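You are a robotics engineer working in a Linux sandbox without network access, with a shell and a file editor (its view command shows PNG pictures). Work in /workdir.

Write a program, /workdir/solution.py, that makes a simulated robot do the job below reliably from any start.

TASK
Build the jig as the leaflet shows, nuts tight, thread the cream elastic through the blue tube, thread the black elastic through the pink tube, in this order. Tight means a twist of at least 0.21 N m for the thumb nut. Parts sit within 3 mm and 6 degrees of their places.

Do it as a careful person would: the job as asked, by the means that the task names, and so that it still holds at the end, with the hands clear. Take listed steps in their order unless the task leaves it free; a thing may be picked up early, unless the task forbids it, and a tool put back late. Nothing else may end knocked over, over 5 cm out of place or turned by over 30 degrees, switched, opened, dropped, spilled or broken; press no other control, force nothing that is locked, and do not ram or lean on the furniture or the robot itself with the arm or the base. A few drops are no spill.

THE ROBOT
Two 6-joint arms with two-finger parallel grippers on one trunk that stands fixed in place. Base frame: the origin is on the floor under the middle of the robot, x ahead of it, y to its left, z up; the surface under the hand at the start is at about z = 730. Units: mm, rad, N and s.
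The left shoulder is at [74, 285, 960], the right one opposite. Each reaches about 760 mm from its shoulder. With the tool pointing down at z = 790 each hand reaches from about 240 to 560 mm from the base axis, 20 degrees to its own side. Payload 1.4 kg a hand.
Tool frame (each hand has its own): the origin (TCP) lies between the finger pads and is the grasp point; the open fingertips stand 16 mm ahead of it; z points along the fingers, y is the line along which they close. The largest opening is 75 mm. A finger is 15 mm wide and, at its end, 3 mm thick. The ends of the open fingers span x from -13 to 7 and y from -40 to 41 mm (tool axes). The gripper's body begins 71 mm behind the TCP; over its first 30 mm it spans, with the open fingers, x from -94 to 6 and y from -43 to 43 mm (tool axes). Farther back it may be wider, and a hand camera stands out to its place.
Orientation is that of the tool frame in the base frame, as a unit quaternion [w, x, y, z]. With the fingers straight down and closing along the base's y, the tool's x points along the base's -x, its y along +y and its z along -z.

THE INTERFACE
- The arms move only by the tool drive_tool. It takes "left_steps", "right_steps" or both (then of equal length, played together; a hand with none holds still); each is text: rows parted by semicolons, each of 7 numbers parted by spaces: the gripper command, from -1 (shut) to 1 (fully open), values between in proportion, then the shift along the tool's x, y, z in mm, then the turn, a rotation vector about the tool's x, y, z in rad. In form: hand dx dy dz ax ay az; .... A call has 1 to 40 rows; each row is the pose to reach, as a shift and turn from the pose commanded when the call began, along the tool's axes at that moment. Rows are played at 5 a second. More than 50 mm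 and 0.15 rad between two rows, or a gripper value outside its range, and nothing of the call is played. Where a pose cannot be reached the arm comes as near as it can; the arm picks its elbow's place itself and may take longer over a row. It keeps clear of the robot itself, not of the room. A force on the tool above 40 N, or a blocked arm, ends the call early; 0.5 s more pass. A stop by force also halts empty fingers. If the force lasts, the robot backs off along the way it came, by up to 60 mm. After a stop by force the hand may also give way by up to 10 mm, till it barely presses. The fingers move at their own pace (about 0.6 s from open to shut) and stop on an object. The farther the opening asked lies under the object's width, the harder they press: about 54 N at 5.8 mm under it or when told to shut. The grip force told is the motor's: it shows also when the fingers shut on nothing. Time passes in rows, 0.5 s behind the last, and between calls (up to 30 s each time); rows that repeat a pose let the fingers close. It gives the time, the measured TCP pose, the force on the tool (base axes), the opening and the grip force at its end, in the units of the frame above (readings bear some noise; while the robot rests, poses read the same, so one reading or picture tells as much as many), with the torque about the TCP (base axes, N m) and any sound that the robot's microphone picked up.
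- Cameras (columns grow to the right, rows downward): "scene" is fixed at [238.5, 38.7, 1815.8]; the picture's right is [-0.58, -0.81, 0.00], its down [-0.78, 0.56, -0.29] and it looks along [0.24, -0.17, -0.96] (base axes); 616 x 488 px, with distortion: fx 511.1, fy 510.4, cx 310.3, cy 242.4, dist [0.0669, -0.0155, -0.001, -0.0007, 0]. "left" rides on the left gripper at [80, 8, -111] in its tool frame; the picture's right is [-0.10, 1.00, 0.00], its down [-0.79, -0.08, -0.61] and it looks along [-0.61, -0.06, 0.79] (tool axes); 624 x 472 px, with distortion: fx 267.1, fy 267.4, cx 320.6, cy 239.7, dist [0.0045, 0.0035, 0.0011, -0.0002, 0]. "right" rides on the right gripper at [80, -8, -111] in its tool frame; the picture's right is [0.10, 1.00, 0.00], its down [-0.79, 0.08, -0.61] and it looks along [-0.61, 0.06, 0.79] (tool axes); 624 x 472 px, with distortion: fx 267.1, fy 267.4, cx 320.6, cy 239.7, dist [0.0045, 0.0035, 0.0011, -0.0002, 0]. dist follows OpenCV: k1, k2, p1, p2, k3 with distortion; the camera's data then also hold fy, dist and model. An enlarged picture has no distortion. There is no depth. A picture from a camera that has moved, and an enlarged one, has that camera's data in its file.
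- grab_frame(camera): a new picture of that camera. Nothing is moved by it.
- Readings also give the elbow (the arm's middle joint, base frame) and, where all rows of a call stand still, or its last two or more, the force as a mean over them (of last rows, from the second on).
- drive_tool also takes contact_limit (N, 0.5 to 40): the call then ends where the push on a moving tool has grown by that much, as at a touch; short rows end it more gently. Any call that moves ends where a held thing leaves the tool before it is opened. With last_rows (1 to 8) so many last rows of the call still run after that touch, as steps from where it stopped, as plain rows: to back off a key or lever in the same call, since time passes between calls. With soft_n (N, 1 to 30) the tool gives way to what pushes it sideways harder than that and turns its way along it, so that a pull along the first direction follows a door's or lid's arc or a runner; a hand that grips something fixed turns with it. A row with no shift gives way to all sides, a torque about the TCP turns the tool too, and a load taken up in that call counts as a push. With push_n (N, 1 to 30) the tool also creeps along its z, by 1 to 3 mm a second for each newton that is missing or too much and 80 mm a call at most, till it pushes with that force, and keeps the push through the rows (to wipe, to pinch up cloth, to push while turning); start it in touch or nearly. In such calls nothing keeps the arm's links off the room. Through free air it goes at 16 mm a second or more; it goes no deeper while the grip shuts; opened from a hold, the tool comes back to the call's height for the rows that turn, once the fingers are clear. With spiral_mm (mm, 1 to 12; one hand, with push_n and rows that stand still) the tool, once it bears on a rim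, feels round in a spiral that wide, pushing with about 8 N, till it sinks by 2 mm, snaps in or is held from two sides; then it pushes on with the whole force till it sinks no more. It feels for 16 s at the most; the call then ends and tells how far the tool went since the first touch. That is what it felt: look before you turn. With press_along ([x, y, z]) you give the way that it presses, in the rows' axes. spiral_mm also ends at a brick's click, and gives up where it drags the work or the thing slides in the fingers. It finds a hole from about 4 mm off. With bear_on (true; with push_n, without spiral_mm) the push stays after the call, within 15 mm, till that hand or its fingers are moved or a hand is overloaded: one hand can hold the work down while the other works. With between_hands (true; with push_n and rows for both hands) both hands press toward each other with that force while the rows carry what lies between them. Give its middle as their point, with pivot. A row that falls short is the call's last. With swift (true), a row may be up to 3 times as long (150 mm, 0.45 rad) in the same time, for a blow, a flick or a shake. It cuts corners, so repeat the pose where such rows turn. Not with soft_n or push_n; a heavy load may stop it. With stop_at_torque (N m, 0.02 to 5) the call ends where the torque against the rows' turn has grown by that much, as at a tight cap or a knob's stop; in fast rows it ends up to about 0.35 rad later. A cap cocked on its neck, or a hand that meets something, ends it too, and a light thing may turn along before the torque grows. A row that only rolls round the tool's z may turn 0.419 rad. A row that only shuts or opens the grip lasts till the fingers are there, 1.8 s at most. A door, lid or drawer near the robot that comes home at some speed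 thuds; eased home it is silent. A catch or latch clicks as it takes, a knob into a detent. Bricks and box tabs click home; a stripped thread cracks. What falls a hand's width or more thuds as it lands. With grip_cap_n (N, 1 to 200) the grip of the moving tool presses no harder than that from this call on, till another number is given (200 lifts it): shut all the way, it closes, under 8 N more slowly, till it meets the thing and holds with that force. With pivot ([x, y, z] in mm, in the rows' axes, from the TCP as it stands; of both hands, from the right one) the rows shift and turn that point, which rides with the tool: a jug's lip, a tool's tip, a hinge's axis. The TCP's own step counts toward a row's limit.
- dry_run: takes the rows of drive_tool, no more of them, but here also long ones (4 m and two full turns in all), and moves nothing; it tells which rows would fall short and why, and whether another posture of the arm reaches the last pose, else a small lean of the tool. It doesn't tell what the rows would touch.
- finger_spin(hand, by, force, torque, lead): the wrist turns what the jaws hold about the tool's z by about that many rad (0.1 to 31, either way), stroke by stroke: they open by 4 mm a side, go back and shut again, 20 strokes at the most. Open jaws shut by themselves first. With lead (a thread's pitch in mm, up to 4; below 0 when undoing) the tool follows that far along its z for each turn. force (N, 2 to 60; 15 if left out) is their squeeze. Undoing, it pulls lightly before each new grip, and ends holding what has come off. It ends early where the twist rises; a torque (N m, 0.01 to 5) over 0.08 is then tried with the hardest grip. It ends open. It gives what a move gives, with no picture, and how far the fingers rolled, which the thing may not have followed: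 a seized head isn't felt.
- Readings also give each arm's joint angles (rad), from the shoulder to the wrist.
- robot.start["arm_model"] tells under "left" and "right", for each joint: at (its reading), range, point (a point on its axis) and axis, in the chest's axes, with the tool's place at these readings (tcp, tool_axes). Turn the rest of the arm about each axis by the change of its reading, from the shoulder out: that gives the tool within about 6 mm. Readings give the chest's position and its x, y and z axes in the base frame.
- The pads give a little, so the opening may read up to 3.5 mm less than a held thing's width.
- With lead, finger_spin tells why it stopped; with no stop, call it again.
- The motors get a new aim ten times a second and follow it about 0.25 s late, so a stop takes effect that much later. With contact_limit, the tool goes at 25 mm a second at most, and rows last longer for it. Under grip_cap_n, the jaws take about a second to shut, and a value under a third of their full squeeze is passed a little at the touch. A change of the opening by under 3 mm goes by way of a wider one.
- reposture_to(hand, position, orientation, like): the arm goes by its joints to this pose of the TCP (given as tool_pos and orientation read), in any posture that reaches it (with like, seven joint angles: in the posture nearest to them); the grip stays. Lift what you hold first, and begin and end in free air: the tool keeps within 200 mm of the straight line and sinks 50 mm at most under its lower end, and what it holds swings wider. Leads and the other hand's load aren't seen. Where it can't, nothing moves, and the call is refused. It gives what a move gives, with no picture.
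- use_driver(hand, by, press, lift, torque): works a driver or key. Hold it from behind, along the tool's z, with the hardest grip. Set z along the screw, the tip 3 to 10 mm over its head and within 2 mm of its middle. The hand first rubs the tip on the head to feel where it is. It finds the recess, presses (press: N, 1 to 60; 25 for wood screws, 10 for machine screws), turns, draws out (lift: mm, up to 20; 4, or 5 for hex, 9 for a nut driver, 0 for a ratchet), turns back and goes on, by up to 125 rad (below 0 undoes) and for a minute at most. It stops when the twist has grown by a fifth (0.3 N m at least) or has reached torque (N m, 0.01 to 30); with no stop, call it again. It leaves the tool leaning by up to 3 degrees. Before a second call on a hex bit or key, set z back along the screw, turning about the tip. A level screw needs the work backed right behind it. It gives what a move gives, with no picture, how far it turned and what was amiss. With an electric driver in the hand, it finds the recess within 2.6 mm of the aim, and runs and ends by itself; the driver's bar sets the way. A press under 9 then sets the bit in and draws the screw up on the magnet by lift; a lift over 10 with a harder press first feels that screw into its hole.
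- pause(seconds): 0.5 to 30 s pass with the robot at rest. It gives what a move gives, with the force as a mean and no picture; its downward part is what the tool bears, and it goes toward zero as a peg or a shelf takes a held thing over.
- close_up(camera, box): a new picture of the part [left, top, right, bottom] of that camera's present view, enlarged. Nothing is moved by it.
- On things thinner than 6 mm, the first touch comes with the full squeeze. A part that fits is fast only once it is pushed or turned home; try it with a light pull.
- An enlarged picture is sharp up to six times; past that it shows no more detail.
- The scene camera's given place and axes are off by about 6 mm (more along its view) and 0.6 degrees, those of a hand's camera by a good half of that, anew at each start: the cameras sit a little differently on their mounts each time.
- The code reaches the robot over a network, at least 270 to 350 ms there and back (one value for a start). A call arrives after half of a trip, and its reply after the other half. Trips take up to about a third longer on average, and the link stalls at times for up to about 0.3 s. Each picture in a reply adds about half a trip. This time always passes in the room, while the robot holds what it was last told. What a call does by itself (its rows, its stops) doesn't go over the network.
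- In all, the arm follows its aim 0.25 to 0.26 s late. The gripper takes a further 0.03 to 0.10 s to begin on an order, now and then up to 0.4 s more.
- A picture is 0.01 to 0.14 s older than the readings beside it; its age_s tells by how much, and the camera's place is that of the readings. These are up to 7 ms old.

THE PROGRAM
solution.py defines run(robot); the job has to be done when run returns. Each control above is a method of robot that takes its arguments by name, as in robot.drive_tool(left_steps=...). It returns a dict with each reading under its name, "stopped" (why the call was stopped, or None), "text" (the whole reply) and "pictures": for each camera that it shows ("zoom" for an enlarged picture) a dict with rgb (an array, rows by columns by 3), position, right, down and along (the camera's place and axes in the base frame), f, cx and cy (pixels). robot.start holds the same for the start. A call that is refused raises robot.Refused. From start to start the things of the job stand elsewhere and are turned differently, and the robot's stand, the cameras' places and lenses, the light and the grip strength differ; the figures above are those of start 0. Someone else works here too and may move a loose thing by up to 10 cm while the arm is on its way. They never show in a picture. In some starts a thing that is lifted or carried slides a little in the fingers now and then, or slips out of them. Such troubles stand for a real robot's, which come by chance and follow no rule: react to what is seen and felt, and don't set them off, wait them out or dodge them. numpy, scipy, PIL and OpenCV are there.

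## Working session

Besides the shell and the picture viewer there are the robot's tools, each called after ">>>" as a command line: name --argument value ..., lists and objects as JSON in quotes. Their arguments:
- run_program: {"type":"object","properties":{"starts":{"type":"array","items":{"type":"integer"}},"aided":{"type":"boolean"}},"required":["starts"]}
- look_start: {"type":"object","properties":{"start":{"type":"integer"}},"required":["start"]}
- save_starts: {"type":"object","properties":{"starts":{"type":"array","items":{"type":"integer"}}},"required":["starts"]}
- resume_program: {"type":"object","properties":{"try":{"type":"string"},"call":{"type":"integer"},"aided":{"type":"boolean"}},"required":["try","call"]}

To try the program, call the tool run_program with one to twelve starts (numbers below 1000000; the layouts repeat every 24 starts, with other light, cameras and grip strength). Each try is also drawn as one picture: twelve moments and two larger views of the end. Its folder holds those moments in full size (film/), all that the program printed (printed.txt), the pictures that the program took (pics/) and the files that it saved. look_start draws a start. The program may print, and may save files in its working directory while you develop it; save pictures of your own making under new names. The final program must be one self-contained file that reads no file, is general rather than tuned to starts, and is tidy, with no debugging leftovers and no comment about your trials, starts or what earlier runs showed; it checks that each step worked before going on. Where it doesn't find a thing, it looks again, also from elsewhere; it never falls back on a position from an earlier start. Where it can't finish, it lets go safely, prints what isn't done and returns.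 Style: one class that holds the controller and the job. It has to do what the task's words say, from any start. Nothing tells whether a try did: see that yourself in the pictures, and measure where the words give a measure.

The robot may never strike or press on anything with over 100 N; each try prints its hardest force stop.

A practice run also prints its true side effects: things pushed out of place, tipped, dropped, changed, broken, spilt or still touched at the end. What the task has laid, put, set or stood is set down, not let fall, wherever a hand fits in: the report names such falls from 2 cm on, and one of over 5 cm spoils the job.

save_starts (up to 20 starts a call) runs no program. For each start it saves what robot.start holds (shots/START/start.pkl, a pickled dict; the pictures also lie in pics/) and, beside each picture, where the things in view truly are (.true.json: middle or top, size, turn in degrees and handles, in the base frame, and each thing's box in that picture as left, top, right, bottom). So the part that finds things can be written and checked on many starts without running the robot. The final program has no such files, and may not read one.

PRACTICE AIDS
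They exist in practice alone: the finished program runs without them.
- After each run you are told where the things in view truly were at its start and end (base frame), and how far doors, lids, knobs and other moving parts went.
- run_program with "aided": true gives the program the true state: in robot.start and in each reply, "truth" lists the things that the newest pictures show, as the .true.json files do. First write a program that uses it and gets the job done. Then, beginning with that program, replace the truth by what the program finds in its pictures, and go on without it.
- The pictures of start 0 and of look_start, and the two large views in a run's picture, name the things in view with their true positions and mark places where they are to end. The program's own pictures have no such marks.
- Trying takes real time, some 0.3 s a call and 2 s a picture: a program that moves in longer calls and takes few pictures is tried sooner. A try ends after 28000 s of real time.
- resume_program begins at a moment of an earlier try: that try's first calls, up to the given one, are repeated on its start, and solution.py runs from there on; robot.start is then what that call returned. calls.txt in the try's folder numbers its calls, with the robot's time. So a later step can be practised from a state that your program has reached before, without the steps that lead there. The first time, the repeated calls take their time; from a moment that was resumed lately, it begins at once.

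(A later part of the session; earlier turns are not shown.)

```bash
cd /workdir && cat dev/vision.py dev/detect.py dev/calib.py
```

```text
# ---------------------------------------------------------------- pictures and model fitting

def ramp(x, lo, hi):
    return np.clip((x - lo) / (hi - lo), 0, 1)


def twist(d):
    return pose(rot(d[3:]), d[:3])


def untwist(T):
    return np.r_[T[:3, 3], rotvec(T[:3, :3])]


def camera_pose(picture):
    u, _, vt = np.linalg.svd(np.array([picture["right"], picture["down"], picture["along"]]).T)
    return pose(u @ vt, picture["position"])


class View:
    """One undistorted picture of a hand camera. cam is the camera's pose in the base frame."""

    def __init__(self, picture, hand, joints, opening, mount, cam, table=None):
        self.rgb, self.f = picture["rgb"], picture["f"]
        self.centre = np.array([picture["cx"], picture["cy"]])
        self.size = np.array(self.rgb.shape[1::-1])
        self.hand, self.joints, self.cam, self.mount = hand, joints, cam, mount
        self.soft = float(np.clip(self.f / 900, 0.6, 1.3))
        self.log = np.log(cv2.GaussianBlur(self.rgb.astype(np.float32), (0, 0), self.soft) + 10)
        self.own = np.zeros(self.rgb.shape[:2], np.uint8)
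        for hull in gripper_hulls(opening):
            uv = np.clip(self.pixels(apply(inv(mount), hull)), -2e4, 2e4)
            cv2.fillConvexPoly(self.own, cv2.convexHull(uv.astype(np.int32)), 1)
        self.own = cv2.dilate(self.own, np.ones((2 * int(self.f / 150) + 3,) * 2, np.uint8))
        self.table = self.table_tint() if table is None else table
        self.maps = {}

    @property
    def tool(self):
        return self.cam @ inv(self.mount)

    def pixels(self, in_camera):
        return self.centre + self.f * in_camera[..., :2] / np.maximum(in_camera[..., 2:], 1.0)

    def project(self, points):
        return self.pixels(apply(inv(self.cam), points))

    def rays(self, uv):
        d = (np.asarray(uv, float) - self.centre) / self.f
        return np.concatenate([d, np.ones_like(d[..., :1])], -1) @ self.cam[:3, :3].T

    def on_level(self, uv, z):
        d = self.rays(uv)
        return self.cam[:3, 3] + d * ((z - self.cam[2, 3]) / np.minimum(d[..., 2:], -1e-3))

    def open_at(self, uv, border=3):
        inside = ((uv >= border) & (uv < self.size - 1 - border)).all(-1)
        return inside & (self.at(self.own, uv) == 0)

    def at(self, image, uv):
        ij = np.clip(np.rint(uv), 0, self.size - 1).astype(int)
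        return image[ij[..., 1], ij[..., 0]]

    def table_tint(self):
        """The table top's colour, as log ratios of red and blue to green."""
        uv = np.argwhere(self.own == 0)[::17, ::-1]
        spot = self.on_level(uv, TABLE)
        middle = (np.abs(spot[:, :2] - [460, -200]) < [190, 420]).all(1)
        tint = self.at(self.log[..., [0, 2]] - self.log[..., 1:2], uv[middle] if middle.sum() > 200 else uv)
        usual = np.median(tint, 0)
        for width in (0.15, 0.06):
            usual = np.median(tint[np.abs(tint - usual).max(1) < width], 0)
        return usual

    def contrast(self):
        """Each pixel's red and blue tint and its darkness, as log ratios to the bare table around it."""
        if "contrast" not in self.maps:
            green = self.log[..., 1]
            raw = np.dstack([self.log[..., 0] - green, self.log[..., 2] - green, -green])
            small = raw[2::4, 2::4]
            bare = (self.own[2::4, 2::4] == 0) & (np.linalg.norm(small[..., :2] - self.table, axis=2) < 0.09)
            usual = np.r_[self.table, np.percentile(small[bare, 2] if bare.sum() > 30 else small[..., 2], 40)]
            depth = np.clip(self.cam[2, 3] - TABLE, 150, 400)
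            weight = bare & (small[..., 2] < usual[2] + 0.45)
            for _ in range(2):
                sums = cv2.GaussianBlur(np.dstack([small * weight[..., None], weight]).astype(np.float32), (0, 0),
                                        min(7 * self.f / depth, 25))
                ground = ((sums[..., :3] + 0.03 * usual) / (sums[..., 3:] + 0.03)).astype(np.float32)
                weight = bare & (np.abs(small - ground) < [0.04, 0.04, 0.2]).all(2)
            self.maps["contrast"] = (raw - cv2.resize(ground, tuple(self.size))).transpose(2, 0, 1)
        return self.maps["contrast"]

    def colour(self, name):
        """How much (0 to 1) each pixel looks like that colour or thing."""
        if name not in self.maps:
            a, b, dark = self.contrast()
            self.maps[name] = {
                "table": lambda: ramp(np.hypot(a, b), 0.11, 0.05) * ramp(dark, 0.8, 0.55),
                "blue": lambda: ramp(b - a, 0.3, 0.75) * ramp(-a, 0.05, 0.25),
                "pink": lambda: ramp(a, 0.2, 0.5) * ramp(b, 0.1, 0.3),
                "red": lambda: ramp(a, 0.45, 0.9) * ramp(a - b, 0.4, 0.7) * ramp(b, -0.15, 0.05),
                "yellow": lambda: ramp(-b, 0.25, 0.65) * ramp(-b - a, -0.12, 0.12),
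                "wood": lambda: ramp(a, 0.18, 0.3) * ramp(-b, -0.05, 0.05) * ramp(a + b, -0.12, 0.05),
                "bar": lambda: ramp(b, 0.02, 0.07) * ramp(np.abs(a - 0.05), 0.18, 0.12) * ramp(dark, 0.8, 0.6),
                "pipe": lambda: ramp(dark + b, 0.35, 0.7) * ramp(np.hypot(a - 0.05, b - 0.12), 0.33, 0.25),
            }[name]().astype(np.float32)
        return self.maps[name]

    def silhouette(self, shape, T, grow=0.0):
        """Mask of the shape's convex outline, widened by grow (mm)."""
        corners = apply(inv(self.cam) @ T, shape.corners)
        mask = np.zeros_like(self.own)
        if corners[:, 2].min() > 10:
            ring = cv2.convexHull(np.clip(self.pixels(corners) * 8, -1e5, 1e5).astype(np.int32))
            cv2.fillConvexPoly(mask, ring, 1, shift=3)
            width = int(round(2 * abs(grow) * self.f / corners[:, 2].mean()))
            if width:
                cv2.polylines(mask, [ring], True, int(grow > 0), min(width, 250), shift=3)
        return mask > 0

    def field(self):
        """Edge directions as a complex field at twice their angle, of length 1 on clear edges."""
        if "field" not in self.maps:
            gx, gy = (cv2.Sobel(self.log, cv2.CV_32F, i, 1 - i) / 8 for i in (1, 0))
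            total = (gx * gx + gy * gy).sum(2) + (0.025 / self.soft) ** 2
            pair = np.dstack([(gx * gx - gy * gy).sum(2) / total, 2 * (gx * gy).sum(2) / total])
            pair[self.own > 0] = 0
            self.maps["field"] = cv2.GaussianBlur(pair, (0, 0), 1.2 * self.soft).view(np.complex64)[..., 0]
        return self.maps["field"]

    def edges_near(self, image, uv, normal, reach, least):
        """Offset along each normal of the likeliest edge within reach, and whether there is one."""
        gap = max(0.5, reach / 16)
        s = np.arange(-int(reach / gap) - 3, int(reach / gap) + 4) * gap
        side = normal[:, ::-1] * [-1, 1]
        profile = 0
        for k in (-1.5, 0, 1.5):
            grid = (uv[:, None] + s[:, None] * normal[:, None] + k * self.soft * side[:, None]).astype(np.float32)
            profile = profile + cv2.remap(image, grid[..., 0], grid[..., 1], cv2.INTER_LINEAR,
                                          borderMode=cv2.BORDER_REPLICATE) / 3
        drop = (profile[:, :-2] - profile[:, 2:]) * self.soft / min(2 * gap, 2.5 * self.soft)
        g, s = (np.linalg.norm(drop, axis=2) if drop.ndim == 3 else drop), s[1:-1]
        peak = (g[:, 1:-1] >= g[:, 2:]) & (g[:, 1:-1] > g[:, :-2]) & (g[:, 1:-1] > least)
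        merit = peak * np.minimum(g[:, 1:-1], 6 * least) * np.exp(-(s[1:-1] / reach) ** 2)
        row, i = np.arange(len(uv)), merit.argmax(1) + 1
        before, top, after = g[row, i - 1], g[row, i], g[row, i + 1]
        fine = np.clip(0.5 * (before - after) / np.minimum(before - 2 * top + after, -1e-9), -0.5, 0.5)
        return s[i] + gap * fine, merit.max(1) > 0


class Fit:
    """A shape's pose from its edges. score: share of the visible edge samples that were matched."""

    def __init__(self, T, score=0.0, count=0, cover=0.0, information=None):
        self.T, self.score, self.count, self.cover, self.information = T, score, count, cover, information


def visible_edges(view, shape, T, others=()):
    """Edge samples (shape's frame), their pixels and outward normals, which are outline, share seen."""
    local = inv(view.cam) @ T
    eye = inv(local)[:3, 3]
    lines = shape.lines[~shape.hides(shape.lines[:, :3], eye, 0.3)]
    outline = shape.outline(eye)
    if len(shape.hulls) > 1:
        outline = outline[(np.abs(outline[:, 5]) > 0.5) | (outline[:, 2] > STUD_TOP - 2)]
        outline = outline[~shape.hides(outline[:, :3], eye, 0.5)]
    edges = np.vstack([lines, outline])
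    near = apply(local, edges[:, :3])
    uv = view.pixels(near)
    along = view.pixels(apply(local, edges[:, :3] + edges[:, 3:] * 0.1)) - uv
    length = np.linalg.norm(along, axis=1)
    normal = along[:, ::-1] * [1, -1] / np.maximum(length, 1e-9)[:, None]
    is_outline = np.arange(len(edges)) >= len(lines)
    usable = length * near[:, 2] > 0.02 * view.f
    if len(shape.hulls) == 1 and len(lines):
        inside = (uv[is_outline] * normal[is_outline]).sum(1) - uv[~is_outline] @ normal[is_outline].T
        usable[~is_outline] &= inside.min(1) * near[~is_outline, 2] > 0.6 * view.f
    seen = usable & view.open_at(uv) & (near[:, 2] > 20)
    for other, place in others:
        back = inv(place)
        seen &= ~other.hides(apply(back @ T, edges[:, :3]), apply(back, view.cam[:3, 3]), -0.7)
    return edges[seen, :3], uv[seen], normal[seen], is_outline[seen], seen.sum() / max(usable.sum(), 1)


def refine(views, shape, T, sigma, reach, others=()):
    """Fit the pose, within sigma (mm and rad, the shape's axes) of T; reach (mm) bounds the edge search."""
    start, prior, swell = T, 1 / np.square([*sigma, 0.3]), 0.0
    fit = Fit(T)
    for stage in range(7):
        span = reach * 0.62 ** stage
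        matched, count, cover = [], 0, 0.0
        for view in views:
            P, uv, normal, is_outline, seen = visible_edges(view, shape, T, others)
            if len(P) < 6:
                continue
            scale = view.f / np.median(apply(inv(view.cam) @ T, P)[:, 2])
            loose = np.where(is_outline & (shape.colour in ("blue", "pink")), max(1.2 * scale, 1.0), 0.0)
            pixels = max(span * scale, 2.5 * view.soft)
            offset, found = view.edges_near(view.log, uv, normal, pixels, 0.016)
            if shape.colour and is_outline.any():
                offset[is_outline], found[is_outline] = view.edges_near(
                    view.colour(shape.colour), uv[is_outline], normal[is_outline], pixels + 2 * loose.max(), 0.05)
            noise = np.maximum(max(0.7 * view.soft, 0.2 * scale), loose)
            matched.append((view, P[found], (uv + offset[:, None] * normal)[found], normal[found], noise[found],
                            np.maximum(noise[found], pixels / 4), scale * is_outline[found]))
            count, cover = count + len(P), max(cover, seen)
        if not matched:
            return Fit(T)
        for _ in range(3):
            H, g, hits = np.diag(prior), prior * [*untwist(inv(start) @ T), swell], 0
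            for view, P, target, normal, noise, width, outward in matched:
                local = inv(view.cam) @ T
                X = apply(local, P)
                r = ((view.pixels(X) - target) * normal).sum(1) + swell * outward
                pull = np.column_stack([normal, -(normal * X[:, :2]).sum(1) / X[:, 2]]) * view.f / X[:, 2:]
                pull = pull @ local[:3, :3]
                J = np.column_stack([pull, np.cross(P, pull), outward])
                w = 1 / (1 + (r / width) ** 2) ** 2 / (4 * noise ** 2)
                H, g, hits = H + (J.T * w) @ J, g + J.T @ (w * r), hits + (np.abs(r) < 1.5 * noise).sum()
            step = -np.linalg.solve(H, g)
            T, swell = T @ twist(step[:6]), swell + step[6]
        fit = Fit(T, hits / count, count, cover, (H - np.diag(prior) - np.outer(H[6], H[6]) / H[6, 6])[:6, :6])
    return fit


def best_shift(view, shape, T, reach, others=(), level=False):
    """Slide the shape over the picture by up to reach (mm) to where edges agree best: merit, pose."""
    P, uv, normal, _, _ = visible_edges(view, shape, T, others)
    if len(P) < 6:
        return 0.0, T
    middle = apply(T, P.mean(0))
    depth = apply(inv(view.cam), middle)[2]
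    n = int(min(reach * view.f / depth, 120)) + 1
    field = np.pad(view.field(), n)
    total = np.zeros((2 * n + 1,) * 2, np.complex64)
    weights = ((normal[:, 0] - 1j * normal[:, 1]) ** 2).astype(np.complex64)
    for (u, v), w in zip(np.rint(uv).astype(int), weights):
        total += w * field[v:v + 2 * n + 1, u:u + 2 * n + 1]
    v, u = np.unravel_index(total.real.argmax(), total.shape)
    goal = view.project(middle) + [u - n, v - n]
    moved = view.on_level(goal, middle[2]) if level else view.cam[:3, 3] + depth * view.rays(goal)
    return total.real.max() / len(P), pose(T[:3, :3], T[:3, 3] + moved - middle)


def find_base(view, guess, doubt, others=()):
    """The base's pose in this view; doubt (0 to 1) tells how rough the guess is."""
    shape, loose = SHAPES["base"], [15] * 3 + [0.06] * 3
    if doubt < 0.1:
        fit = refine([view], shape, guess, [3] * 3 + [0.008] * 3, 4, others)
        if fit.score > 0.62:
            return fit
    toward = guess[:3, 3] - view.cam[:3, 3]
    tries = [best_shift(view, shape, pose(guess[:3, :3] @ rz(turn), guess[:3, 3] + far * toward),
                        12 + 35 * doubt, others)
             for turn in ((0, -0.06, 0.06) if doubt > 0.5 else (0,))
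             for far in ((0, -0.04, 0.04, -0.08, 0.08) if doubt > 0.5 else (0, -0.03, 0.03))]
    best = Fit(guess)
    for _, T in sorted(tries, key=lambda t: -t[0])[:5]:
        for reach in (8, 4, 2):
            fit = refine([view], shape, T, loose, reach, others)
            T = fit.T
        best = max(best, fit, key=lambda f: f.score)
        if best.score > 0.7:
            break
    return best


# ---------------------------------------------------------------- finding things

TIP = np.array([6.8, 1.5, 13.5])


def find_fingertips(view, opening):
    """The point midway between the open fingertips in the camera's frame, or None."""
    light = view.log.mean(2)
    to_camera = inv(view.mount)
    rays = []
    for s in (-1, 1):
        tip = TIP * [1, s, 1] + [0, s * opening / 2, 0]
        at, beside = view.pixels(apply(to_camera, [tip, tip + [0, 1, 0]]))
        scale = np.linalg.norm(beside - at)
        across = (beside - at) / scale
        v, u = np.mgrid[:view.size[1], :view.size[0]]
        x, y = ((u - at[0]) * d[0] / scale + (v - at[1]) * d[1] / scale for d in (across, across[::-1] * [1, -1]))
        near = (np.abs(x) < 16) & (np.abs(y) < 14)
        low, high = np.percentile(light[near], [5, 75])
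        dark = near & (light < np.log(0.5 * np.exp(low) + 0.5 * np.exp(high)))
        count, label = cv2.connectedComponents(dark.astype(np.uint8))
        root = label[dark & (y < -12)]
        if high - low < 0.5 or not len(root):
            return None
        finger = label == np.bincount(root).argmax()
        top = np.sort(y[finger])[-3:].mean()
        cap, neck = finger & (y > top - 1.2), finger & (np.abs(y - top + 4) < 0.5)
        if not neck.any() or not 4 < np.ptp(x[neck]) < 9 or np.ptp(x[cap]) > 5.5:
            return None
        uv = at + scale * (x[cap].mean() * across + top * across[::-1] * [1, -1])
        rays.append(np.r_[(uv - view.centre) / view.f, 1.0])
    gap = to_camera[:3, 1] * (opening + 2 * TIP[1])
    depth = np.linalg.lstsq(np.column_stack([-rays[0], rays[1]]), gap, rcond=None)[0]
    return (depth[0] * rays[0] + depth[1] * rays[1]) / 2


LYING = ry(np.pi / 2)
LOOKS = {"blue": "blue", "pink": "pink", "nut": "yellow", "pipe": "pipe", "bar": "bar", "red": "red",
         "yellow": "yellow"}
REST = {"blue": [(np.eye(3), 24), (LYING, 22)], "pink": [(np.eye(3), 24), (LYING, 22)],
        "pipe": [(np.eye(3), 44), (LYING, 12.5)], "nut": [(np.eye(3), 8), (rx(np.pi), 8)],
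        "bar": [(np.eye(3), 6), (rx(np.pi / 2), 8)]}
ON_TABLE = [8, 8, 0.7, 0.01, 0.01, 0.01]


def blobs(view, colour, least):
    """Masks of the patches of a colour that cover at least so many square mm."""
    mask = ((view.colour(colour) > 0.5) & (view.own == 0)).astype(np.uint8)
    mask = cv2.morphologyEx(mask, cv2.MORPH_CLOSE, np.ones((3, 3), np.uint8))
    count, label, stats, middle = cv2.connectedComponentsWithStats(mask)
    for i in range(1, count):
        spot = view.on_level(middle[i], TABLE + 10)
        depth = apply(inv(view.cam), spot)[2]
        if 120 < spot[0] < 830 and abs(spot[1]) < 850 and stats[i, 4] * (depth / view.f) ** 2 > least:
            yield label == i, middle[i]


def long_axis(points):
    """Azimuth along which the points spread most."""
    v = np.linalg.eigh(np.cov(points[:, :2].T))[1][:, 1]
    return np.arctan2(v[1], v[0])


def colour_match(view, kind, T, others=()):
    """How much more of the part's colour lies inside its outline than around it; the table's share there."""
    shape, free = SHAPES[kind], view.own == 0
    behind = np.zeros_like(free)
    for other, place in others:
        if other is SHAPES["base"]:
            behind |= view.silhouette(other, place, 2)
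        elif np.linalg.norm(place[:3, 3] - T[:3, 3]) < 150:
            free = free & ~view.silhouette(other, place, 2)
    core = free & view.silhouette(shape, T, -1)
    rim = free & view.silhouette(shape, T, 9) & ~view.silhouette(shape, T, 4)
    if core.sum() < 10 or rim.sum() < 10:
        return np.nan, 0.0
    colour = view.colour(LOOKS[kind])
    return colour[core].mean() - colour[rim].mean(), np.maximum(view.colour("table"), behind)[rim].mean()


def spread_for(kind, T, place=8.0, height=0.7, turn=0.15, tilt=0.01):
    """Prior spread, in the part's own axes, of a part that rests on something level."""
    upright = np.abs(T[2, :3]) > 0.7
    spin = np.where(upright, turn, tilt)
    if kind not in ("bar", "red", "yellow"):
        spin[2] = 1e-3
    return np.r_[np.where(upright, height, place), spin]


def find_loose(view, kind, others=()):
    """Fits, best first, of what may be a part of this kind resting on the table."""
    shape, found = SHAPES[kind], []
    for mask, middle in blobs(view, LOOKS[kind], 150):
        axis = long_axis(view.on_level(np.argwhere(mask)[:, ::-1], TABLE + 10))
        tries = []
        for R, height in REST[kind]:
            turns = (0, 0.8, 1.6, 2.4) if R is LYING and kind != "pipe" else (0,)
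            for turn in turns:
                T = pose(rz(axis + turn) @ R, view.on_level(middle, TABLE + height))
                drawn = view.silhouette(shape, T) & (view.own == 0)
                if (drawn & mask).sum() > 0.3 * (drawn | mask).sum():
                    tries.append((best_shift(view, shape, T, 14, others, level=True)[1], R[2, 2] > 0.9))
        for T, usual in tries:
            fit = refine([view], shape, T, spread_for(kind, T), 4, others)
            colour, ground = colour_match(view, kind, fit.T, others)
            if fit.score > 0.35 and colour > 0.25 and ground > 0.6 and fit.cover > 0.45:
                fit.score = (fit.score + colour) / 2 - 0.1 * (not usual)
                found.append(fit)
    return sorted(found, key=lambda f: -f.score)


def spot_base(view, others=()):
    """Fit of the base with no guess of its place, or None."""
    shape, tries = SHAPES["base"], []
    for mask, middle in blobs(view, "wood", 3000):
        for turn in np.arange(0, np.pi, np.pi / 18):
            T = pose(rz(turn), view.on_level(middle, TABLE + 30) - 30 * UP)
            drawn = view.silhouette(shape, T) & (view.own == 0)
            if (drawn & mask).sum() > 0.3 * (drawn | mask).sum():
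                tries.append(best_shift(view, shape, T, 35, others))
    best = Fit(None)
    for _, T in sorted(tries, key=lambda t: -t[0])[:4]:
        best = max(best, find_base(view, T, 1.0, others), key=lambda f: f.score)
        if best.score > 0.7:
            break
    return best if best.score > 0.55 and best.cover > 0.6 else None


def front_evidence(view, T, others=()):
    """Above zero where the white FRONT label is on the -y side of the base posed so, below where on +y."""
    total = 0.0
    for s in (-1, 1):
        face = np.array([(x, s * 80.2, z) for x in np.linspace(-58, 58, 59) for z in (13, 15, 17)])
        points, eye = apply(T, face), view.cam[:3, 3]
        uv = view.project(points)
        seen = view.open_at(uv)
        for other, place in others:
            seen &= ~other.hides(apply(inv(place), points), apply(inv(place), eye), -2)
        middle, ends = seen & (np.abs(face[:, 0]) < 29), seen & (np.abs(face[:, 0]) > 38)
        if s * unit(eye - points.mean(0)) @ T[:3, 1] > 0.3 and middle.sum() > 40 and ends.sum() > 20:
            warmth = view.at(view.log[..., 0] - view.log[..., 2], uv)
            total += -s * np.clip((np.median(warmth[ends]) - np.median(warmth[middle])) / 0.15 - 1, -1, 1)
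    return total


# ---------------------------------------------------------------- self-calibration

class Calibration:
    """Kalman filter over each arm's joint offsets, sag and camera mount, and the jig base's place.

    The base stands level on the table, so every sight of it tells how the camera truly lies.
    """

    FIRST = {"right": 0, "left": 15}
    SPREAD = np.r_[np.radians([1.2, 1.2, 1.2, 3.0, 2.0, 4.0]), np.radians([0.5, 0.5, 0.3]),
                   [3.5] * 3, np.radians([0.35] * 3)]
    PLAY = np.radians([0.15, 0.15, 0.15, 0.25, 0.25, 0.3])

    def __init__(self, mounts):
        self.given = mounts
        self.x = np.zeros(33)
        self.P = np.diag(np.r_[self.SPREAD, self.SPREAD, 1e3, 1e3, 3.0] ** 2)

    def offsets(self, hand, q, x=None):
        x = (self.x if x is None else x)[self.FIRST[hand]:]
        hand_arm = np.cos(q[1] + q[2] + q[3] - np.pi / 2) * np.sin(q[4])
        fore_arm = 0.7 * np.cos(q[1] + q[2] - np.pi / 2 - FORE_BEND) + 0.3 * hand_arm
        return x[:6] + np.r_[0, x[6:9] * [0.9 * np.sin(q[1]) + 0.6 * fore_arm, fore_arm, hand_arm], 0, 0]

    def tool(self, hand, q, x=None):
        """The true tool pose at these joint readings."""
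        return forward(hand, q + self.offsets(hand, q, x))

    def readings(self, hand, T):
        """The joint readings at which the tool truly has this pose, or None."""
        q = inverse(hand, T)
        return None if q is None else q - self.offsets(hand, q - self.offsets(hand, q))

    def mount(self, hand, x=None):
        x = (self.x if x is None else x)[self.FIRST[hand]:]
        return pose(rot(x[12:15]) @ self.given[hand][:3, :3], self.given[hand][:3, 3] + x[9:12])

    def camera(self, hand, q, x=None):
        return self.tool(hand, q, x) @ self.mount(hand, x)

    def base(self, x=None):
        x = self.x if x is None else x
        return pose(rz(x[32]), [x[30], x[31], TABLE])

    def set_base(self, T, spread=30.0):
        self.x[30:] = T[0, 3], T[1, 3], np.arctan2(T[1, 0], T[0, 0])
        self.P[30:, :], self.P[:, 30:] = 0, 0
        self.P[30:, 30:] = np.diag([spread, spread, spread / 100]) ** 2

    def update(self, hand, misfit, noise, gate):
        """Take in one observation, unless it lies more than gate standard deviations off."""
        x, first = self.x.copy(), self.FIRST[hand]
        for _ in range(3):
            r, J = misfit(x), np.zeros((len(noise), 33))
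            for i in [*range(first, first + 15), 30, 31, 32]:
                J[:, i] = (misfit(x + 1e-4 * np.eye(33)[i]) - r) / 1e-4
            spin = J[:, first:first + 6] * self.PLAY
            S = J @ self.P @ J.T + noise + spin @ spin.T
            surprise = r + J @ (self.x - x)
            K = self.P @ J.T @ np.linalg.inv(S)
            x = self.x - K @ surprise
        distance = np.sqrt(surprise @ np.linalg.solve(S, surprise))
        if distance < gate:
            self.x, self.P = x, self.P - K @ S @ K.T
        return distance

    def see_base(self, view, fit):
        seen = inv(view.cam) @ fit.T
        noise = np.linalg.inv(fit.information / 4 + 1e-4 * np.eye(6))
        noise += np.diag([0.3] * 3 + [0.001] * 3) ** 2
        return self.update(
            view.hand, lambda x: untwist(inv(seen) @ inv(self.camera(view.hand, view.joints, x)) @ self.base(x)),
            noise, 7.0)

    def see_point(self, hand, in_camera, in_tool, spread):
        return self.update(hand, lambda x: apply(self.mount(hand, x), in_camera) - in_tool,
                           np.eye(3) * spread ** 2, 5.0)
```

```bash
cd /workdir && cat dev/plan.py dev/job.py dev/calib_job.py
```

```text
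def level(T, like):
    """T with no more tilt than like has."""
    return pose(rz(rotvec(T[:3, :3] @ like[:3, :3].T)[2]) @ like[:3, :3], T[:3, 3])


def facing(T, G, kind):
    """The same pose of a symmetric part, told so that its y is the closing line and its length leads to the camera."""
    R = G[:3, :3].T @ T[:3, :3]
    if kind in ("bar", "red", "yellow"):
        turns = [np.eye(3), rx(np.pi), ry(np.pi), rz(np.pi)][:4 if kind == "bar" else 2]
        return T @ pose(max(turns, key=lambda C: np.trace((R @ C)[:2, :2])))
    flip = rx(np.pi) if kind != "nut" and R[0, 2] < 0 else np.eye(3)
    return T @ pose(flip @ rz(np.arctan2(-(R @ flip)[1, 0], (R @ flip)[1, 1])))


def squared(grip, kind):
    """The pose in the hand that the flat pads force on a part: centred, its long axis across the closing line."""
    long = 0 if kind in ("bar", "red", "yellow") else 2
    axis = grip[:3, long]
    flat = unit(axis * [1, 0, 1])
    turn = rot(np.cross(axis, flat) / np.sinc(np.arccos(np.clip(axis @ flat, -1, 1)) / np.pi))
    pad = np.array([0, 0, 10.0])
    return pose(turn @ grip[:3, :3], (pad + turn @ (grip[:3, 3] - pad)) * [1, 0, 1])


FOOTPRINT = np.array([(x, y, 0) for x in np.linspace(-65, 65, 9) for y in np.linspace(-80, 80, 11)])


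def in_the_way(cloud, way):
    """Whether the base, at any of these poses, comes near the points."""
    return any((np.abs(apply(inv(B), cloud)[:, :2]) < [65 + 24, 80 + 24]).all(1).any() for B in way)


def drag_path(A, B):
    """The base's poses from A to B; it turns mostly toward the end."""
    n = len(straight(A, B, 15))
    return [pose(between(A, B, t ** 1.5)[:3, :3], between(A, B, t)[:3, 3]) for t in np.arange(1, n + 1) / n]


def exit_side(B):
    """Azimuth, in the base's own axes, of the pipes' end that is toward the right arm."""
    return 0.0 if B[1, 0] < 0 else np.pi


def robot_side(B):
    """Azimuth, in the base's own axes, of its long side's direction that is toward the robot."""
    return np.pi / 2 * np.sign(B[:2, 1] @ (shoulder("right") - B[:3, 3])[:2])


def lane_seat(y, side=0.0, lean=0.0):
    """A tube's or pipe's pose in the base, its axis toward side, rolled away from the studs by lean."""
    return pose(rx(-np.sign(y) * lean) @ hand_frame(side, np.pi / 2), [0, y, AXIS_Z])


def tube_poses(y, side):
    """The hand's usual poses, in the base's axes, when it lays a tube."""
    T = lane_seat(y, side, TUBE_LEAN) @ pose(ry(np.radians(-55)), [10, 0, 0])
    return [T, moved(T, 55 * UP)]


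def pipe_poses(y):
    """The hand's usual poses, in the base's axes, when it slides a pipe in."""
    return [pose(hand_frame(0, tilt), [x, y, z]) for x, z, tilt in
            ((-120, 80, 0.44), (-118, 66, 0.44), (-88, 66, 0.44), (-57, 66, 0.44), (-85, 100, 0), (-50, 54, 0))]


class Job:
    def __init__(self, robot):
        self.robot, self.reply = robot, robot.start
        self.lens = {h: {k: robot.start["pictures"][h][k] for k in ("f", "cx", "cy")} for h in SIDE}
        self.cal = Calibration({h: inv(self.reading(h)) @ camera_pose(robot.start["pictures"][h]) for h in SIDE})
        self.aim = {h: self.joints(h) for h in SIDE}
        self.lag = {h: np.zeros(6) for h in SIDE}
        self.opening = {h: 75.0 for h in SIDE}
        self.tint = {h: None for h in SIDE}
        self.held = {h: None for h in SIDE}
        self.in_hand = {h: None for h in SIDE}
        self.parts, self.base_known, self.rounds, self.site = [], False, 0, None
        self.room = np.full(GRID.shape[:2], 1e3)
        self.fixtures = np.zeros((0, 3))

    # ------------------------------------------------------------ readings

    def reading(self, hand):
        w, x, y, z = self.reply[hand + "_orientation"]
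        return pose(Rotation.from_quat([x, y, z, w]).as_matrix(), self.reply[hand + "_tool_pos"])

    def joints(self, hand):
        q = inverse(hand, self.reading(hand))
        return np.delete(self.reply[hand + "_joint angles"], 2) if q is None else q

    def tool(self, hand):
        return self.cal.tool(hand, self.joints(hand))

    def width(self, hand):
        return self.reply[hand + "_width"]

    # ------------------------------------------------------------ moving

    def play(self, hand, aims, hold=2, step=46.0, **options):
        """Send the motors through these joint aims. False where the rows were cut short."""
        poses, last = [], self.aim[hand]
        for aim in aims:
            far, turn = gap(forward(hand, last), forward(hand, aim))
            n = int(max(far / step, turn / 0.135)) + 1
            poses += [last + (aim - last) * (i + 1) / n for i in range(n)]
            last = aim
        poses += [last] * hold
        for first in range(0, len(poses), 40):
            back, chunk = inv(forward(hand, self.aim[hand])), poses[first:first + 40]
            rows = [[self.opening[hand] / 37.5 - 1, *untwist(back @ forward(hand, q))] for q in chunk]
            text = ";".join(" ".join("%.4f" % v for v in row) for row in rows)
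            self.reply = self.robot.drive_tool(**{hand + "_steps": text}, **options)
            self.aim[hand] = chunk[-1]
            if self.reply["stopped"] or "out of reach" in self.reply["text"]:
                self.resync(hand)
                return False
        return True

    def resync(self, hand):
        self.aim[hand], self.lag[hand] = self.joints(hand), np.zeros(6)

    def follow(self, hand, poses, touching=False, **options):
        """Pass through true tool poses, each joint's aim leading by what its friction holds back."""
        q, lag, aims = self.joints(hand), self.lag[hand], []
        for T in poses:
            goal = self.cal.readings(hand, T)
            if goal is None:
                raise Trouble("a pose is out of reach")
            lag, q = np.clip(lag + 20 * (goal - q), *BAND), goal
            aims.append(goal + lag)
        self.lag[hand] = lag
        done = self.play(hand, aims, **options)
        if done and not touching:
            self.aim[hand] = self.aim[hand] + 0.5 * np.clip(self.joints(hand) - q, -0.02, 0.02)
        return done

    def line(self, hand, T, step=30.0, **options):
        return self.follow(hand, straight(self.tool(hand), T, step), **options)

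    def settle(self, hand, T, within=1.0, point=(0, 0, 10), weights=np.eye(3), tries=4, lever=60.0):
        """Trim the pose. Joints stick and jump, so only those are moved that gain more than they scatter."""

        def miss(q):
            now = self.cal.tool(hand, q)
            return np.r_[weights @ (apply(T, point) - apply(now, point)), lever * rotvec(T[:3, :3] @ now[:3, :3].T)]

        for _ in range(tries):
            q, lag = self.joints(hand), self.lag[hand]
            error = miss(q)
            J = np.column_stack([(error - miss(q + 1e-4 * e)) / 1e-4 for e in np.eye(6)])
            least, choice = max(error @ error - within ** 2, 0), None
            for bits in range(1, 64):
                used = np.array([bits >> i & 1 for i in range(6)], bool)
                change = np.zeros(6)
                change[used] = np.linalg.lstsq(J[:, used], error, rcond=None)[0]
                scatter = JUMP * used * np.where(change * lag > 0, 1.0, 1.3)
                left = np.sum((error - J @ change) ** 2) + np.sum((J * scatter) ** 2) * 0.6
                if left < least:
                    least, choice = left, change
            if choice is None:
                break
            self.lag[hand] = np.where(choice == 0, lag, np.where(choice > 0, BAND[1], BAND[0]))
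            self.play(hand, [self.aim[hand] + choice + 0.85 * (self.lag[hand] - lag)], hold=2)
        return np.linalg.norm(miss(self.joints(hand))[:3])

    def nod(self, hand, point):
        """The way (mm per rad) that a point of the tool takes when the shoulder alone lowers the arm."""
        q = self.joints(hand)
        return (apply(self.cal.tool(hand, q + [0, 1e-3, 0, 0, 0, 0]), point) - apply(self.tool(hand), point)) * 1e3

    def dip(self, hand, depth):
        """Lower the tool by the shoulder alone: with the other joints at rest, its way is known."""
        change = np.eye(6)[1] * depth / -self.nod(hand, (0, 0, 10))[2]
        lag = np.where(change == 0, self.lag[hand], BAND[int(depth > 0)])
        aim, self.lag[hand] = self.aim[hand] + change + lag - self.lag[hand], lag
        return self.play(hand, [(self.aim[hand] + aim) / 2, aim], hold=3)

    def fingers(self, hand, opening, **options):
        self.opening[hand] = float(np.clip(opening, 0, 75))
        self.play(hand, [], hold=2, **options)
        return self.width(hand)

    # ------------------------------------------------------------ finding a way

    def things(self, *skip):
        """Shape and pose of all that is known to lie about."""
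        found = [(p.shape, p.T) for p in self.parts if p not in skip and p not in self.held.values()]
        return found + ([(SHAPES["base"], self.cal.base())] if self.base_known and "base" not in skip else [])

    def obstacles(self, hand, *skip):
        other = self.tool(OTHER[hand])
        points = [apply(T, shape.cloud) for shape, T in self.things(*skip)]
        return np.vstack(points + [self.fixtures, apply(other, HAND.cloud[::6]), apply(other, hand_corners(75))])

    def clearance(self, hand, T, points, opening=None, floor=TABLE):
        """Least distance of the hand at T, and of what it holds, from the points, the floor and the trunk."""
        opening = self.width(hand) if opening is None else opening
        corners = apply(T, hand_corners(opening))
        room = min(corners[:, 2].min() - floor, np.maximum(corners[:, 0] - 115, corners[:, 2] - 1000).min(), 40.0)
        local = apply(inv(T), points[np.abs(points - T[:3, 3]).max(1) < 260])
        near = local[(np.abs(local - [0, 0, -90]) < [145, 105, 150]).all(1)]
        if len(near):
            room = min(room, hand_distance(near, opening).min())
        if self.held[hand]:
            shape, grip = self.held[hand].shape, self.in_hand[hand]
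            near = apply(inv(grip), local[np.abs(local - grip[:3, 3]).max(1) < shape.radius + 40])
            room = min(room, apply(T @ grip, shape.corners)[:, 2].min() - floor, shape.distance(near).min(initial=40))
        return room

    def slack(self, hand, T):
        q = self.cal.readings(hand, T)
        return -1.0 if q is None else min(slack(hand, T), slack(hand, forward(hand, q)))

    def raised(self, hand, T, level):
        """T lifted till the hand and its load are above that level, and drawn in as far as reach demands."""
        low = apply(T, hand_corners(self.width(hand)))[:, 2].min()
        if self.held[hand]:
            low = min(low, apply(T @ self.in_hand[hand], self.held[hand].shape.corners)[:, 2].min())
        inward = -heading(bearing(hand, T[:3, 3])[0])
        for pull in (0, 20, 45, 80, 120, -30, -60):
            up = moved(T, max(level - low, 0) * UP + pull * inward)
            if self.slack(hand, up) > 0.03:
                return up
        return T

    def sweep(self, hand, A, B):
        """Poses from A to B with all joints turning evenly."""
        a, b = inverse(hand, A), inverse(hand, B)
        if a is None or b is None:
            return straight(A, B)
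        fine = [forward(hand, a + (b - a) * t) for t in np.linspace(0, 1, 9)]
        far, turn = np.max([gap(x, y) for x, y in zip(fine, fine[1:])], 0) * 8
        n = int(max(far / 38, turn / 0.12)) + 1
        return [forward(hand, a + (b - a) * (i + 1) / n) for i in range(n)]

    def route(self, hand, goal):
        """The lowest way to the goal that keeps clear of everything known."""
        start, points = self.tool(hand), self.obstacles(hand)
        ends = [(T, self.clearance(hand, T, points)) for T in (start, goal)]
        best, best_room = None, -np.inf
        for level in (0, 765, 800, 850, 885, 920, None):
            stops = [self.raised(hand, T, 885 if level is None else level) for T in (start, goal)]
            if level is None:
                stops.insert(1, post(hand, -SIDE[hand] * bearing(hand, start[:3, 3] / 2 + goal[:3, 3] / 2)[0], 320, 980))
            path = straight(start, stops[0], 30)
            for A, B in zip(stops, stops[1:]):
                path += self.sweep(hand, A, B)
            path += straight(stops[-1], goal, 30)
            room = np.inf
            for A, B in zip([start] + path, path):
                for T in (between(A, B, 0.5), B):
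                    wanted = min([18] + [spare - 1 + 0.12 * gap(T, end)[0] for end, spare in ends])
                    room = min(room, self.clearance(hand, T, points) - wanted, 1e3 * self.slack(hand, T) + 40)
                if room <= best_room:
                    break
            if room > best_room:
                best, best_room = path, room
            if room >= 0:
                break
        if best_room < -12:
            raise Trouble("no clear way for the " + hand + " arm")
        return [B for A, B in zip([start] + best, best) if max(gap(A, B)) > 1e-3] or [goal]

    def travel(self, hand, goal, **options):
        for _ in range(2):
            if self.follow(hand, self.route(hand, goal), **options):
                return
            self.check_hold(hand)
            self.line(hand, self.raised(hand, self.tool(hand), 860))
        raise Trouble("the " + hand + " arm was stopped on its way")

    def park(self, hand):
        self.travel(hand, post(hand, 0.45, 260, 990), hold=0)

    # ------------------------------------------------------------ looking

    def look(self, hand, points=None, margin=20.0):
        """A picture of the hand's camera, enlarged on the points with that much (mm) around them."""
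        lens, size = self.lens[hand], np.array([624.0, 472.0])
        lo, hi = np.zeros(2), size
        if points is not None:
            near = apply(inv(self.cal.camera(hand, self.joints(hand))), np.reshape(points, (-1, 3)))
            depth = np.maximum(near[:, 2:], 40)
            uv, pad = lens["f"] * near[:, :2] / depth + [lens["cx"], lens["cy"]], lens["f"] * margin / depth
            lo, hi = np.clip((uv - pad).min(0), 0, size), np.clip((uv + pad).max(0), 0, size)
            half = size * np.clip(((hi - lo) / size).max(), 1 / 6, 1) / 2
            middle = np.clip((lo + hi) / 2, half, size - half)
            lo, hi = middle - half, middle + half
        picture = self.robot.close_up(camera=hand, box=[int(round(v)) for v in (*lo, *hi)])["pictures"]["zoom"]
        q = inverse(hand, camera_pose(picture) @ inv(self.cal.given[hand]))
        q = self.joints(hand) if q is None else q
        view = View(picture, hand, q, self.width(hand), self.cal.mount(hand), self.cal.camera(hand, q), self.tint[hand])
        if self.tint[hand] is None:
            self.tint[hand] = view.table
        return view

    def repose(self, view):
        view.cam, view.mount = self.cal.camera(view.hand, view.joints), self.cal.mount(view.hand)

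    def viewpoint(self, hand, target, distance, toward=None, steep=0.95):
        """Go where the camera sees the target from about that elevation, and from the azimuth toward."""
        q, points, choices = self.joints(hand), self.obstacles(hand), []
        for side in bearing(hand, target)[0] + np.pi + np.linspace(-1.8, 1.8, 13):
            for tilt in np.radians([-55, -40, -25, -10, 5, 20, 35]):
                for lean in (0, -0.4, 0.4):
                    T = look_pose(hand, target, side, tilt, distance, lean)
                    goal = inverse(hand, T)
                    if goal is not None:
                        eye = unit(apply(T, [80, 0, -111]) - target)
                        cost = 0.25 * np.abs(goal - q).max() + 2 * abs(np.arcsin(eye[2]) - steep) + 0.3 * abs(lean)
                        if toward is not None:
                            cost += 1.5 * abs(wrap(azimuth(eye) - toward)) * np.cos(steep)
                        choices.append((cost, T))
        for _, T in sorted(choices, key=lambda c: c[0]):
            if self.slack(hand, T) > 0.06 and self.clearance(hand, T, points) > 20:
                return self.travel(hand, T)
        raise Trouble("no place to look from")

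    def base_in(self, view, doubt=0.0):
        """Take in a sight of the base. Gives its pose as this view has it, or None."""
        fit = find_base(view, self.cal.base(), doubt, self.things("base") + self.loads())
        if fit.score < 0.5 or fit.count < 40:
            return None
        seen = inv(view.cam) @ fit.T
        if self.cal.see_base(view, fit) > 5:
            self.cal.set_base(fit.T, 10.0)
            self.cal.see_base(view, fit)
        self.repose(view)
        for part in self.parts:
            if part.seat is not None:
                part.T = self.cal.base() @ part.seat
        return view.cam @ seen

    def loads(self):
        return [(self.held[h].shape, self.tool(h) @ self.in_hand[h]) for h in SIDE if self.held[h]]

    def check_hold(self, hand):
        """Raise where the fingers have lost their part."""
        part = self.held[hand]
        if part and self.width(hand) < 0.5 * GRIPPED[part.kind]:
            part.T = self.tool(hand) @ self.in_hand[hand]
            part.T[2, 3] = TABLE + 20
            self.held[hand] = None
            raise Trouble("the " + NAMES[part.kind] + " slipped out of the fingers")

    # ------------------------------------------------------------ getting to know the table

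    def scan(self, hand, aside=0.0, farther=0.0):
        """Pictures of the whole of the table that this arm works on."""
        self.opening[hand], views = 0.0, []
        for outward, reach, height, tilt in SCAN[hand]:
            self.travel(hand, post(hand, outward + aside, reach + farther, height, tilt))
            views.append(self.look(hand))
        return views

    def calibrate(self, hand):
        """See the base from many sides. Gives the evidence that its label is where the front is taken to be."""
        self.opening[hand], front, seen = 0.0, 0.0, 0
        for side, tilt, lean, distance in CALIBRATION[hand]:
            target = self.cal.base()[:3, 3] + 35 * UP
            side = bearing(hand, target)[0] + SIDE[hand] * np.radians(side)
            for T in (look_pose(hand, target, side, np.radians(tilt + less), distance + more, SIDE[hand] * lean * k)
                      for less, more, k in ((0, 0, 1), (0, 40, 1.3), (-10, 40, 1.3), (0, 70, 1.7))):
                if self.slack(hand, T) > 0.04 and self.clearance(hand, T, self.obstacles(hand)) > 25:
                    self.travel(hand, T)
                    view = self.look(hand, apply(self.cal.base(), SHAPES["base"].corners), 35 if seen < 3 else 15)
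                    base = self.base_in(view, 1.0 if seen < 3 else 0.4)
                    if base is not None:
                        front, seen = front + front_evidence(view, base, self.things("base")), seen + 1
                    break
        if seen < 3:
            raise Trouble("the base wasn't seen often enough")
        return front

    def find_tips(self, hand):
        """Measure where the fingertips lie in the camera's picture, with bare table behind them."""
        self.opening[hand], found, choices = 75.0, 0, []
        tips = np.array([(x, y, 15.0) for x in (-8, 20) for y in (-52, -38, -24, 24, 38, 52)])
        for outward in np.arange(-0.9, 0.9, 0.12):
            for reach, height, tilt in ((300, 900, 0), (380, 900, 0), (300, 900, 0.3), (380, 900, 0.3), (300, 960, 0.2)):
                T = post(hand, outward, reach, height, tilt)
                eye, ahead = apply(T, [80, 0, -111]), apply(T, tips)
                behind = [eye + (ahead - eye) * (z - eye[2]) / (ahead[:, 2:] - eye[2]) for z in (TABLE, TABLE + 45)]
                room = min(self.room_at(np.vstack(behind)).min(), self.spare(np.vstack(behind)).min(), 25)
                choices.append((0.02 * gap(T, self.tool(hand))[0] - room, T))
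        for _, T in sorted(choices, key=lambda c: c[0])[:5]:
            if self.slack(hand, T) > 0.04 and self.clearance(hand, T, self.obstacles(hand), 75) > 20:
                self.travel(hand, T, hold=4)
                view = self.look(hand, apply(self.tool(hand), tips), 8)
                point = find_fingertips(view, self.width(hand))
                if point is not None and self.cal.see_point(hand, point, TIP * [1, 0, 1], 0.5) < 5:
                    return

    def take_stock(self, views):
        """List the loose parts that the views show, and map where the table is bare."""
        for view in views:
            self.repose(view)
        self.parts = [p for p in self.parts if p.seat is not None or p in self.held.values()]
        fixed = self.things()
        for kind, count in KIT.items():
            ranked = []
            if sum(p.kind == kind for p in self.parts) < count:
                for fit in (fit for view in views for fit in find_loose(view, kind, fixed)):
                    shares = [colour_match(view, kind, fit.T, fixed)[0] for view in views]
                    ranked.append((fit.score + np.nanmean(shares) + 0.2 * fit.cover, fit.T))
            for merit, T in sorted(ranked, key=lambda r: -r[0]):
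                apart = all(shape.distance(apply(inv(at), T[:3, 3:].T))[0] > 4 for shape, at in self.things())
                if merit > 0.9 and apart and len(self.of_kind(kind)) < count and self.stranger(kind, T, 34):
                    self.parts.append(Part(kind, T))
        self.map_table(views)

    def of_kind(self, kind):
        return [p for p in self.parts if p.kind == kind]

    def stranger(self, kind, T, apart, *skip):
        """Whether no listed part of that kind lies so near to T."""
        return all(gap(p.T, T)[0] > apart for p in self.of_kind(kind) if p not in skip)

    def map_table(self, views):
        bare, hidden, other = (np.zeros(GRID.shape[:2], bool) for _ in range(3))
        for view in views:
            known = np.zeros(view.own.shape, bool)
            for shape, T in self.things():
                known |= view.silhouette(shape, T, 10)
            uv = view.project(GRID)
            inside = view.open_at(uv) & (apply(inv(view.cam), GRID)[..., 2] > 50)
            green = view.at(view.colour("table"), uv) > 0.3
            bare |= inside & green
            hidden |= inside & view.at(known, uv)
            other |= inside & ~green & ~view.at(known, uv)
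        free = cv2.medianBlur((bare | hidden & ~other).astype(np.uint8), 3)
        self.room = 5 * cv2.distanceTransform(free, cv2.DIST_L2, 5)
        shut = cv2.erode((other & ~bare).astype(np.uint8), np.ones((13, 5), np.uint8), anchor=(2, 0)) > 0
        shut &= GRID[..., 0] > 620
        foot = np.array([GRID[column.argmax(), j] for j, column in enumerate(shut.T) if column.any()]).reshape(-1, 3)
        self.fixtures = np.vstack([foot + [0.25 * z + 10, 0, z] for z in range(0, 270, 12)])

    def room_at(self, points):
        """How far the points lie, on the table, from its edge and from all that is no known part."""
        ij = np.rint((np.asarray(points)[..., :2] - GRID[0, 0, :2]) / 5).astype(int)
        ij = np.clip(ij, 0, np.array(self.room.shape) - 1)
        return self.room[ij[..., 0], ij[..., 1]]

    def spare(self, points, *skip):
        """How far the points lie, seen from above, from the known things."""
        cloud = np.vstack([apply(T, shape.cloud[::5]) for shape, T in self.things(*skip)] + [np.zeros((1, 3))])
        return cKDTree(cloud[:, :2]).query(np.asarray(points)[..., :2])[0]

    def locate_base(self, views):
        """Find the base afresh, keeping its front where that is known."""
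        for view in sorted(views, key=lambda v: -v.colour("wood")[40:300, 150:474].sum()):
            self.repose(view)
            fit = spot_base(view)
            if fit is not None:
                T = fit.T
                if self.base_known and T[:3, 0] @ self.cal.base()[:3, 0] < 0:
                    T = T @ pose(rz(np.pi))
                self.cal.set_base(T)
                self.base_known = True
                self.base_in(view)
                return
        raise Trouble("the base wasn't found")

    def survey(self):
        self.park("left")
        views = self.scan("right")
        self.locate_base(views)
        self.take_stock(views)
        front = self.calibrate("right")
        if front < 0:
            self.cal.x[32] += np.pi
        self.take_stock(views)
        self.find_tips("right")
        if len(self.parts) < sum(KIT.values()):
            self.recount()

    def recount(self):
        """Look the table over again, from other places than before."""
        self.rounds += 1
        views = self.scan("right", 0.13 * (-1) ** self.rounds, 25.0 * (self.rounds % 3 - 1))
        self.locate_base(views)
        self.take_stock(views)
```

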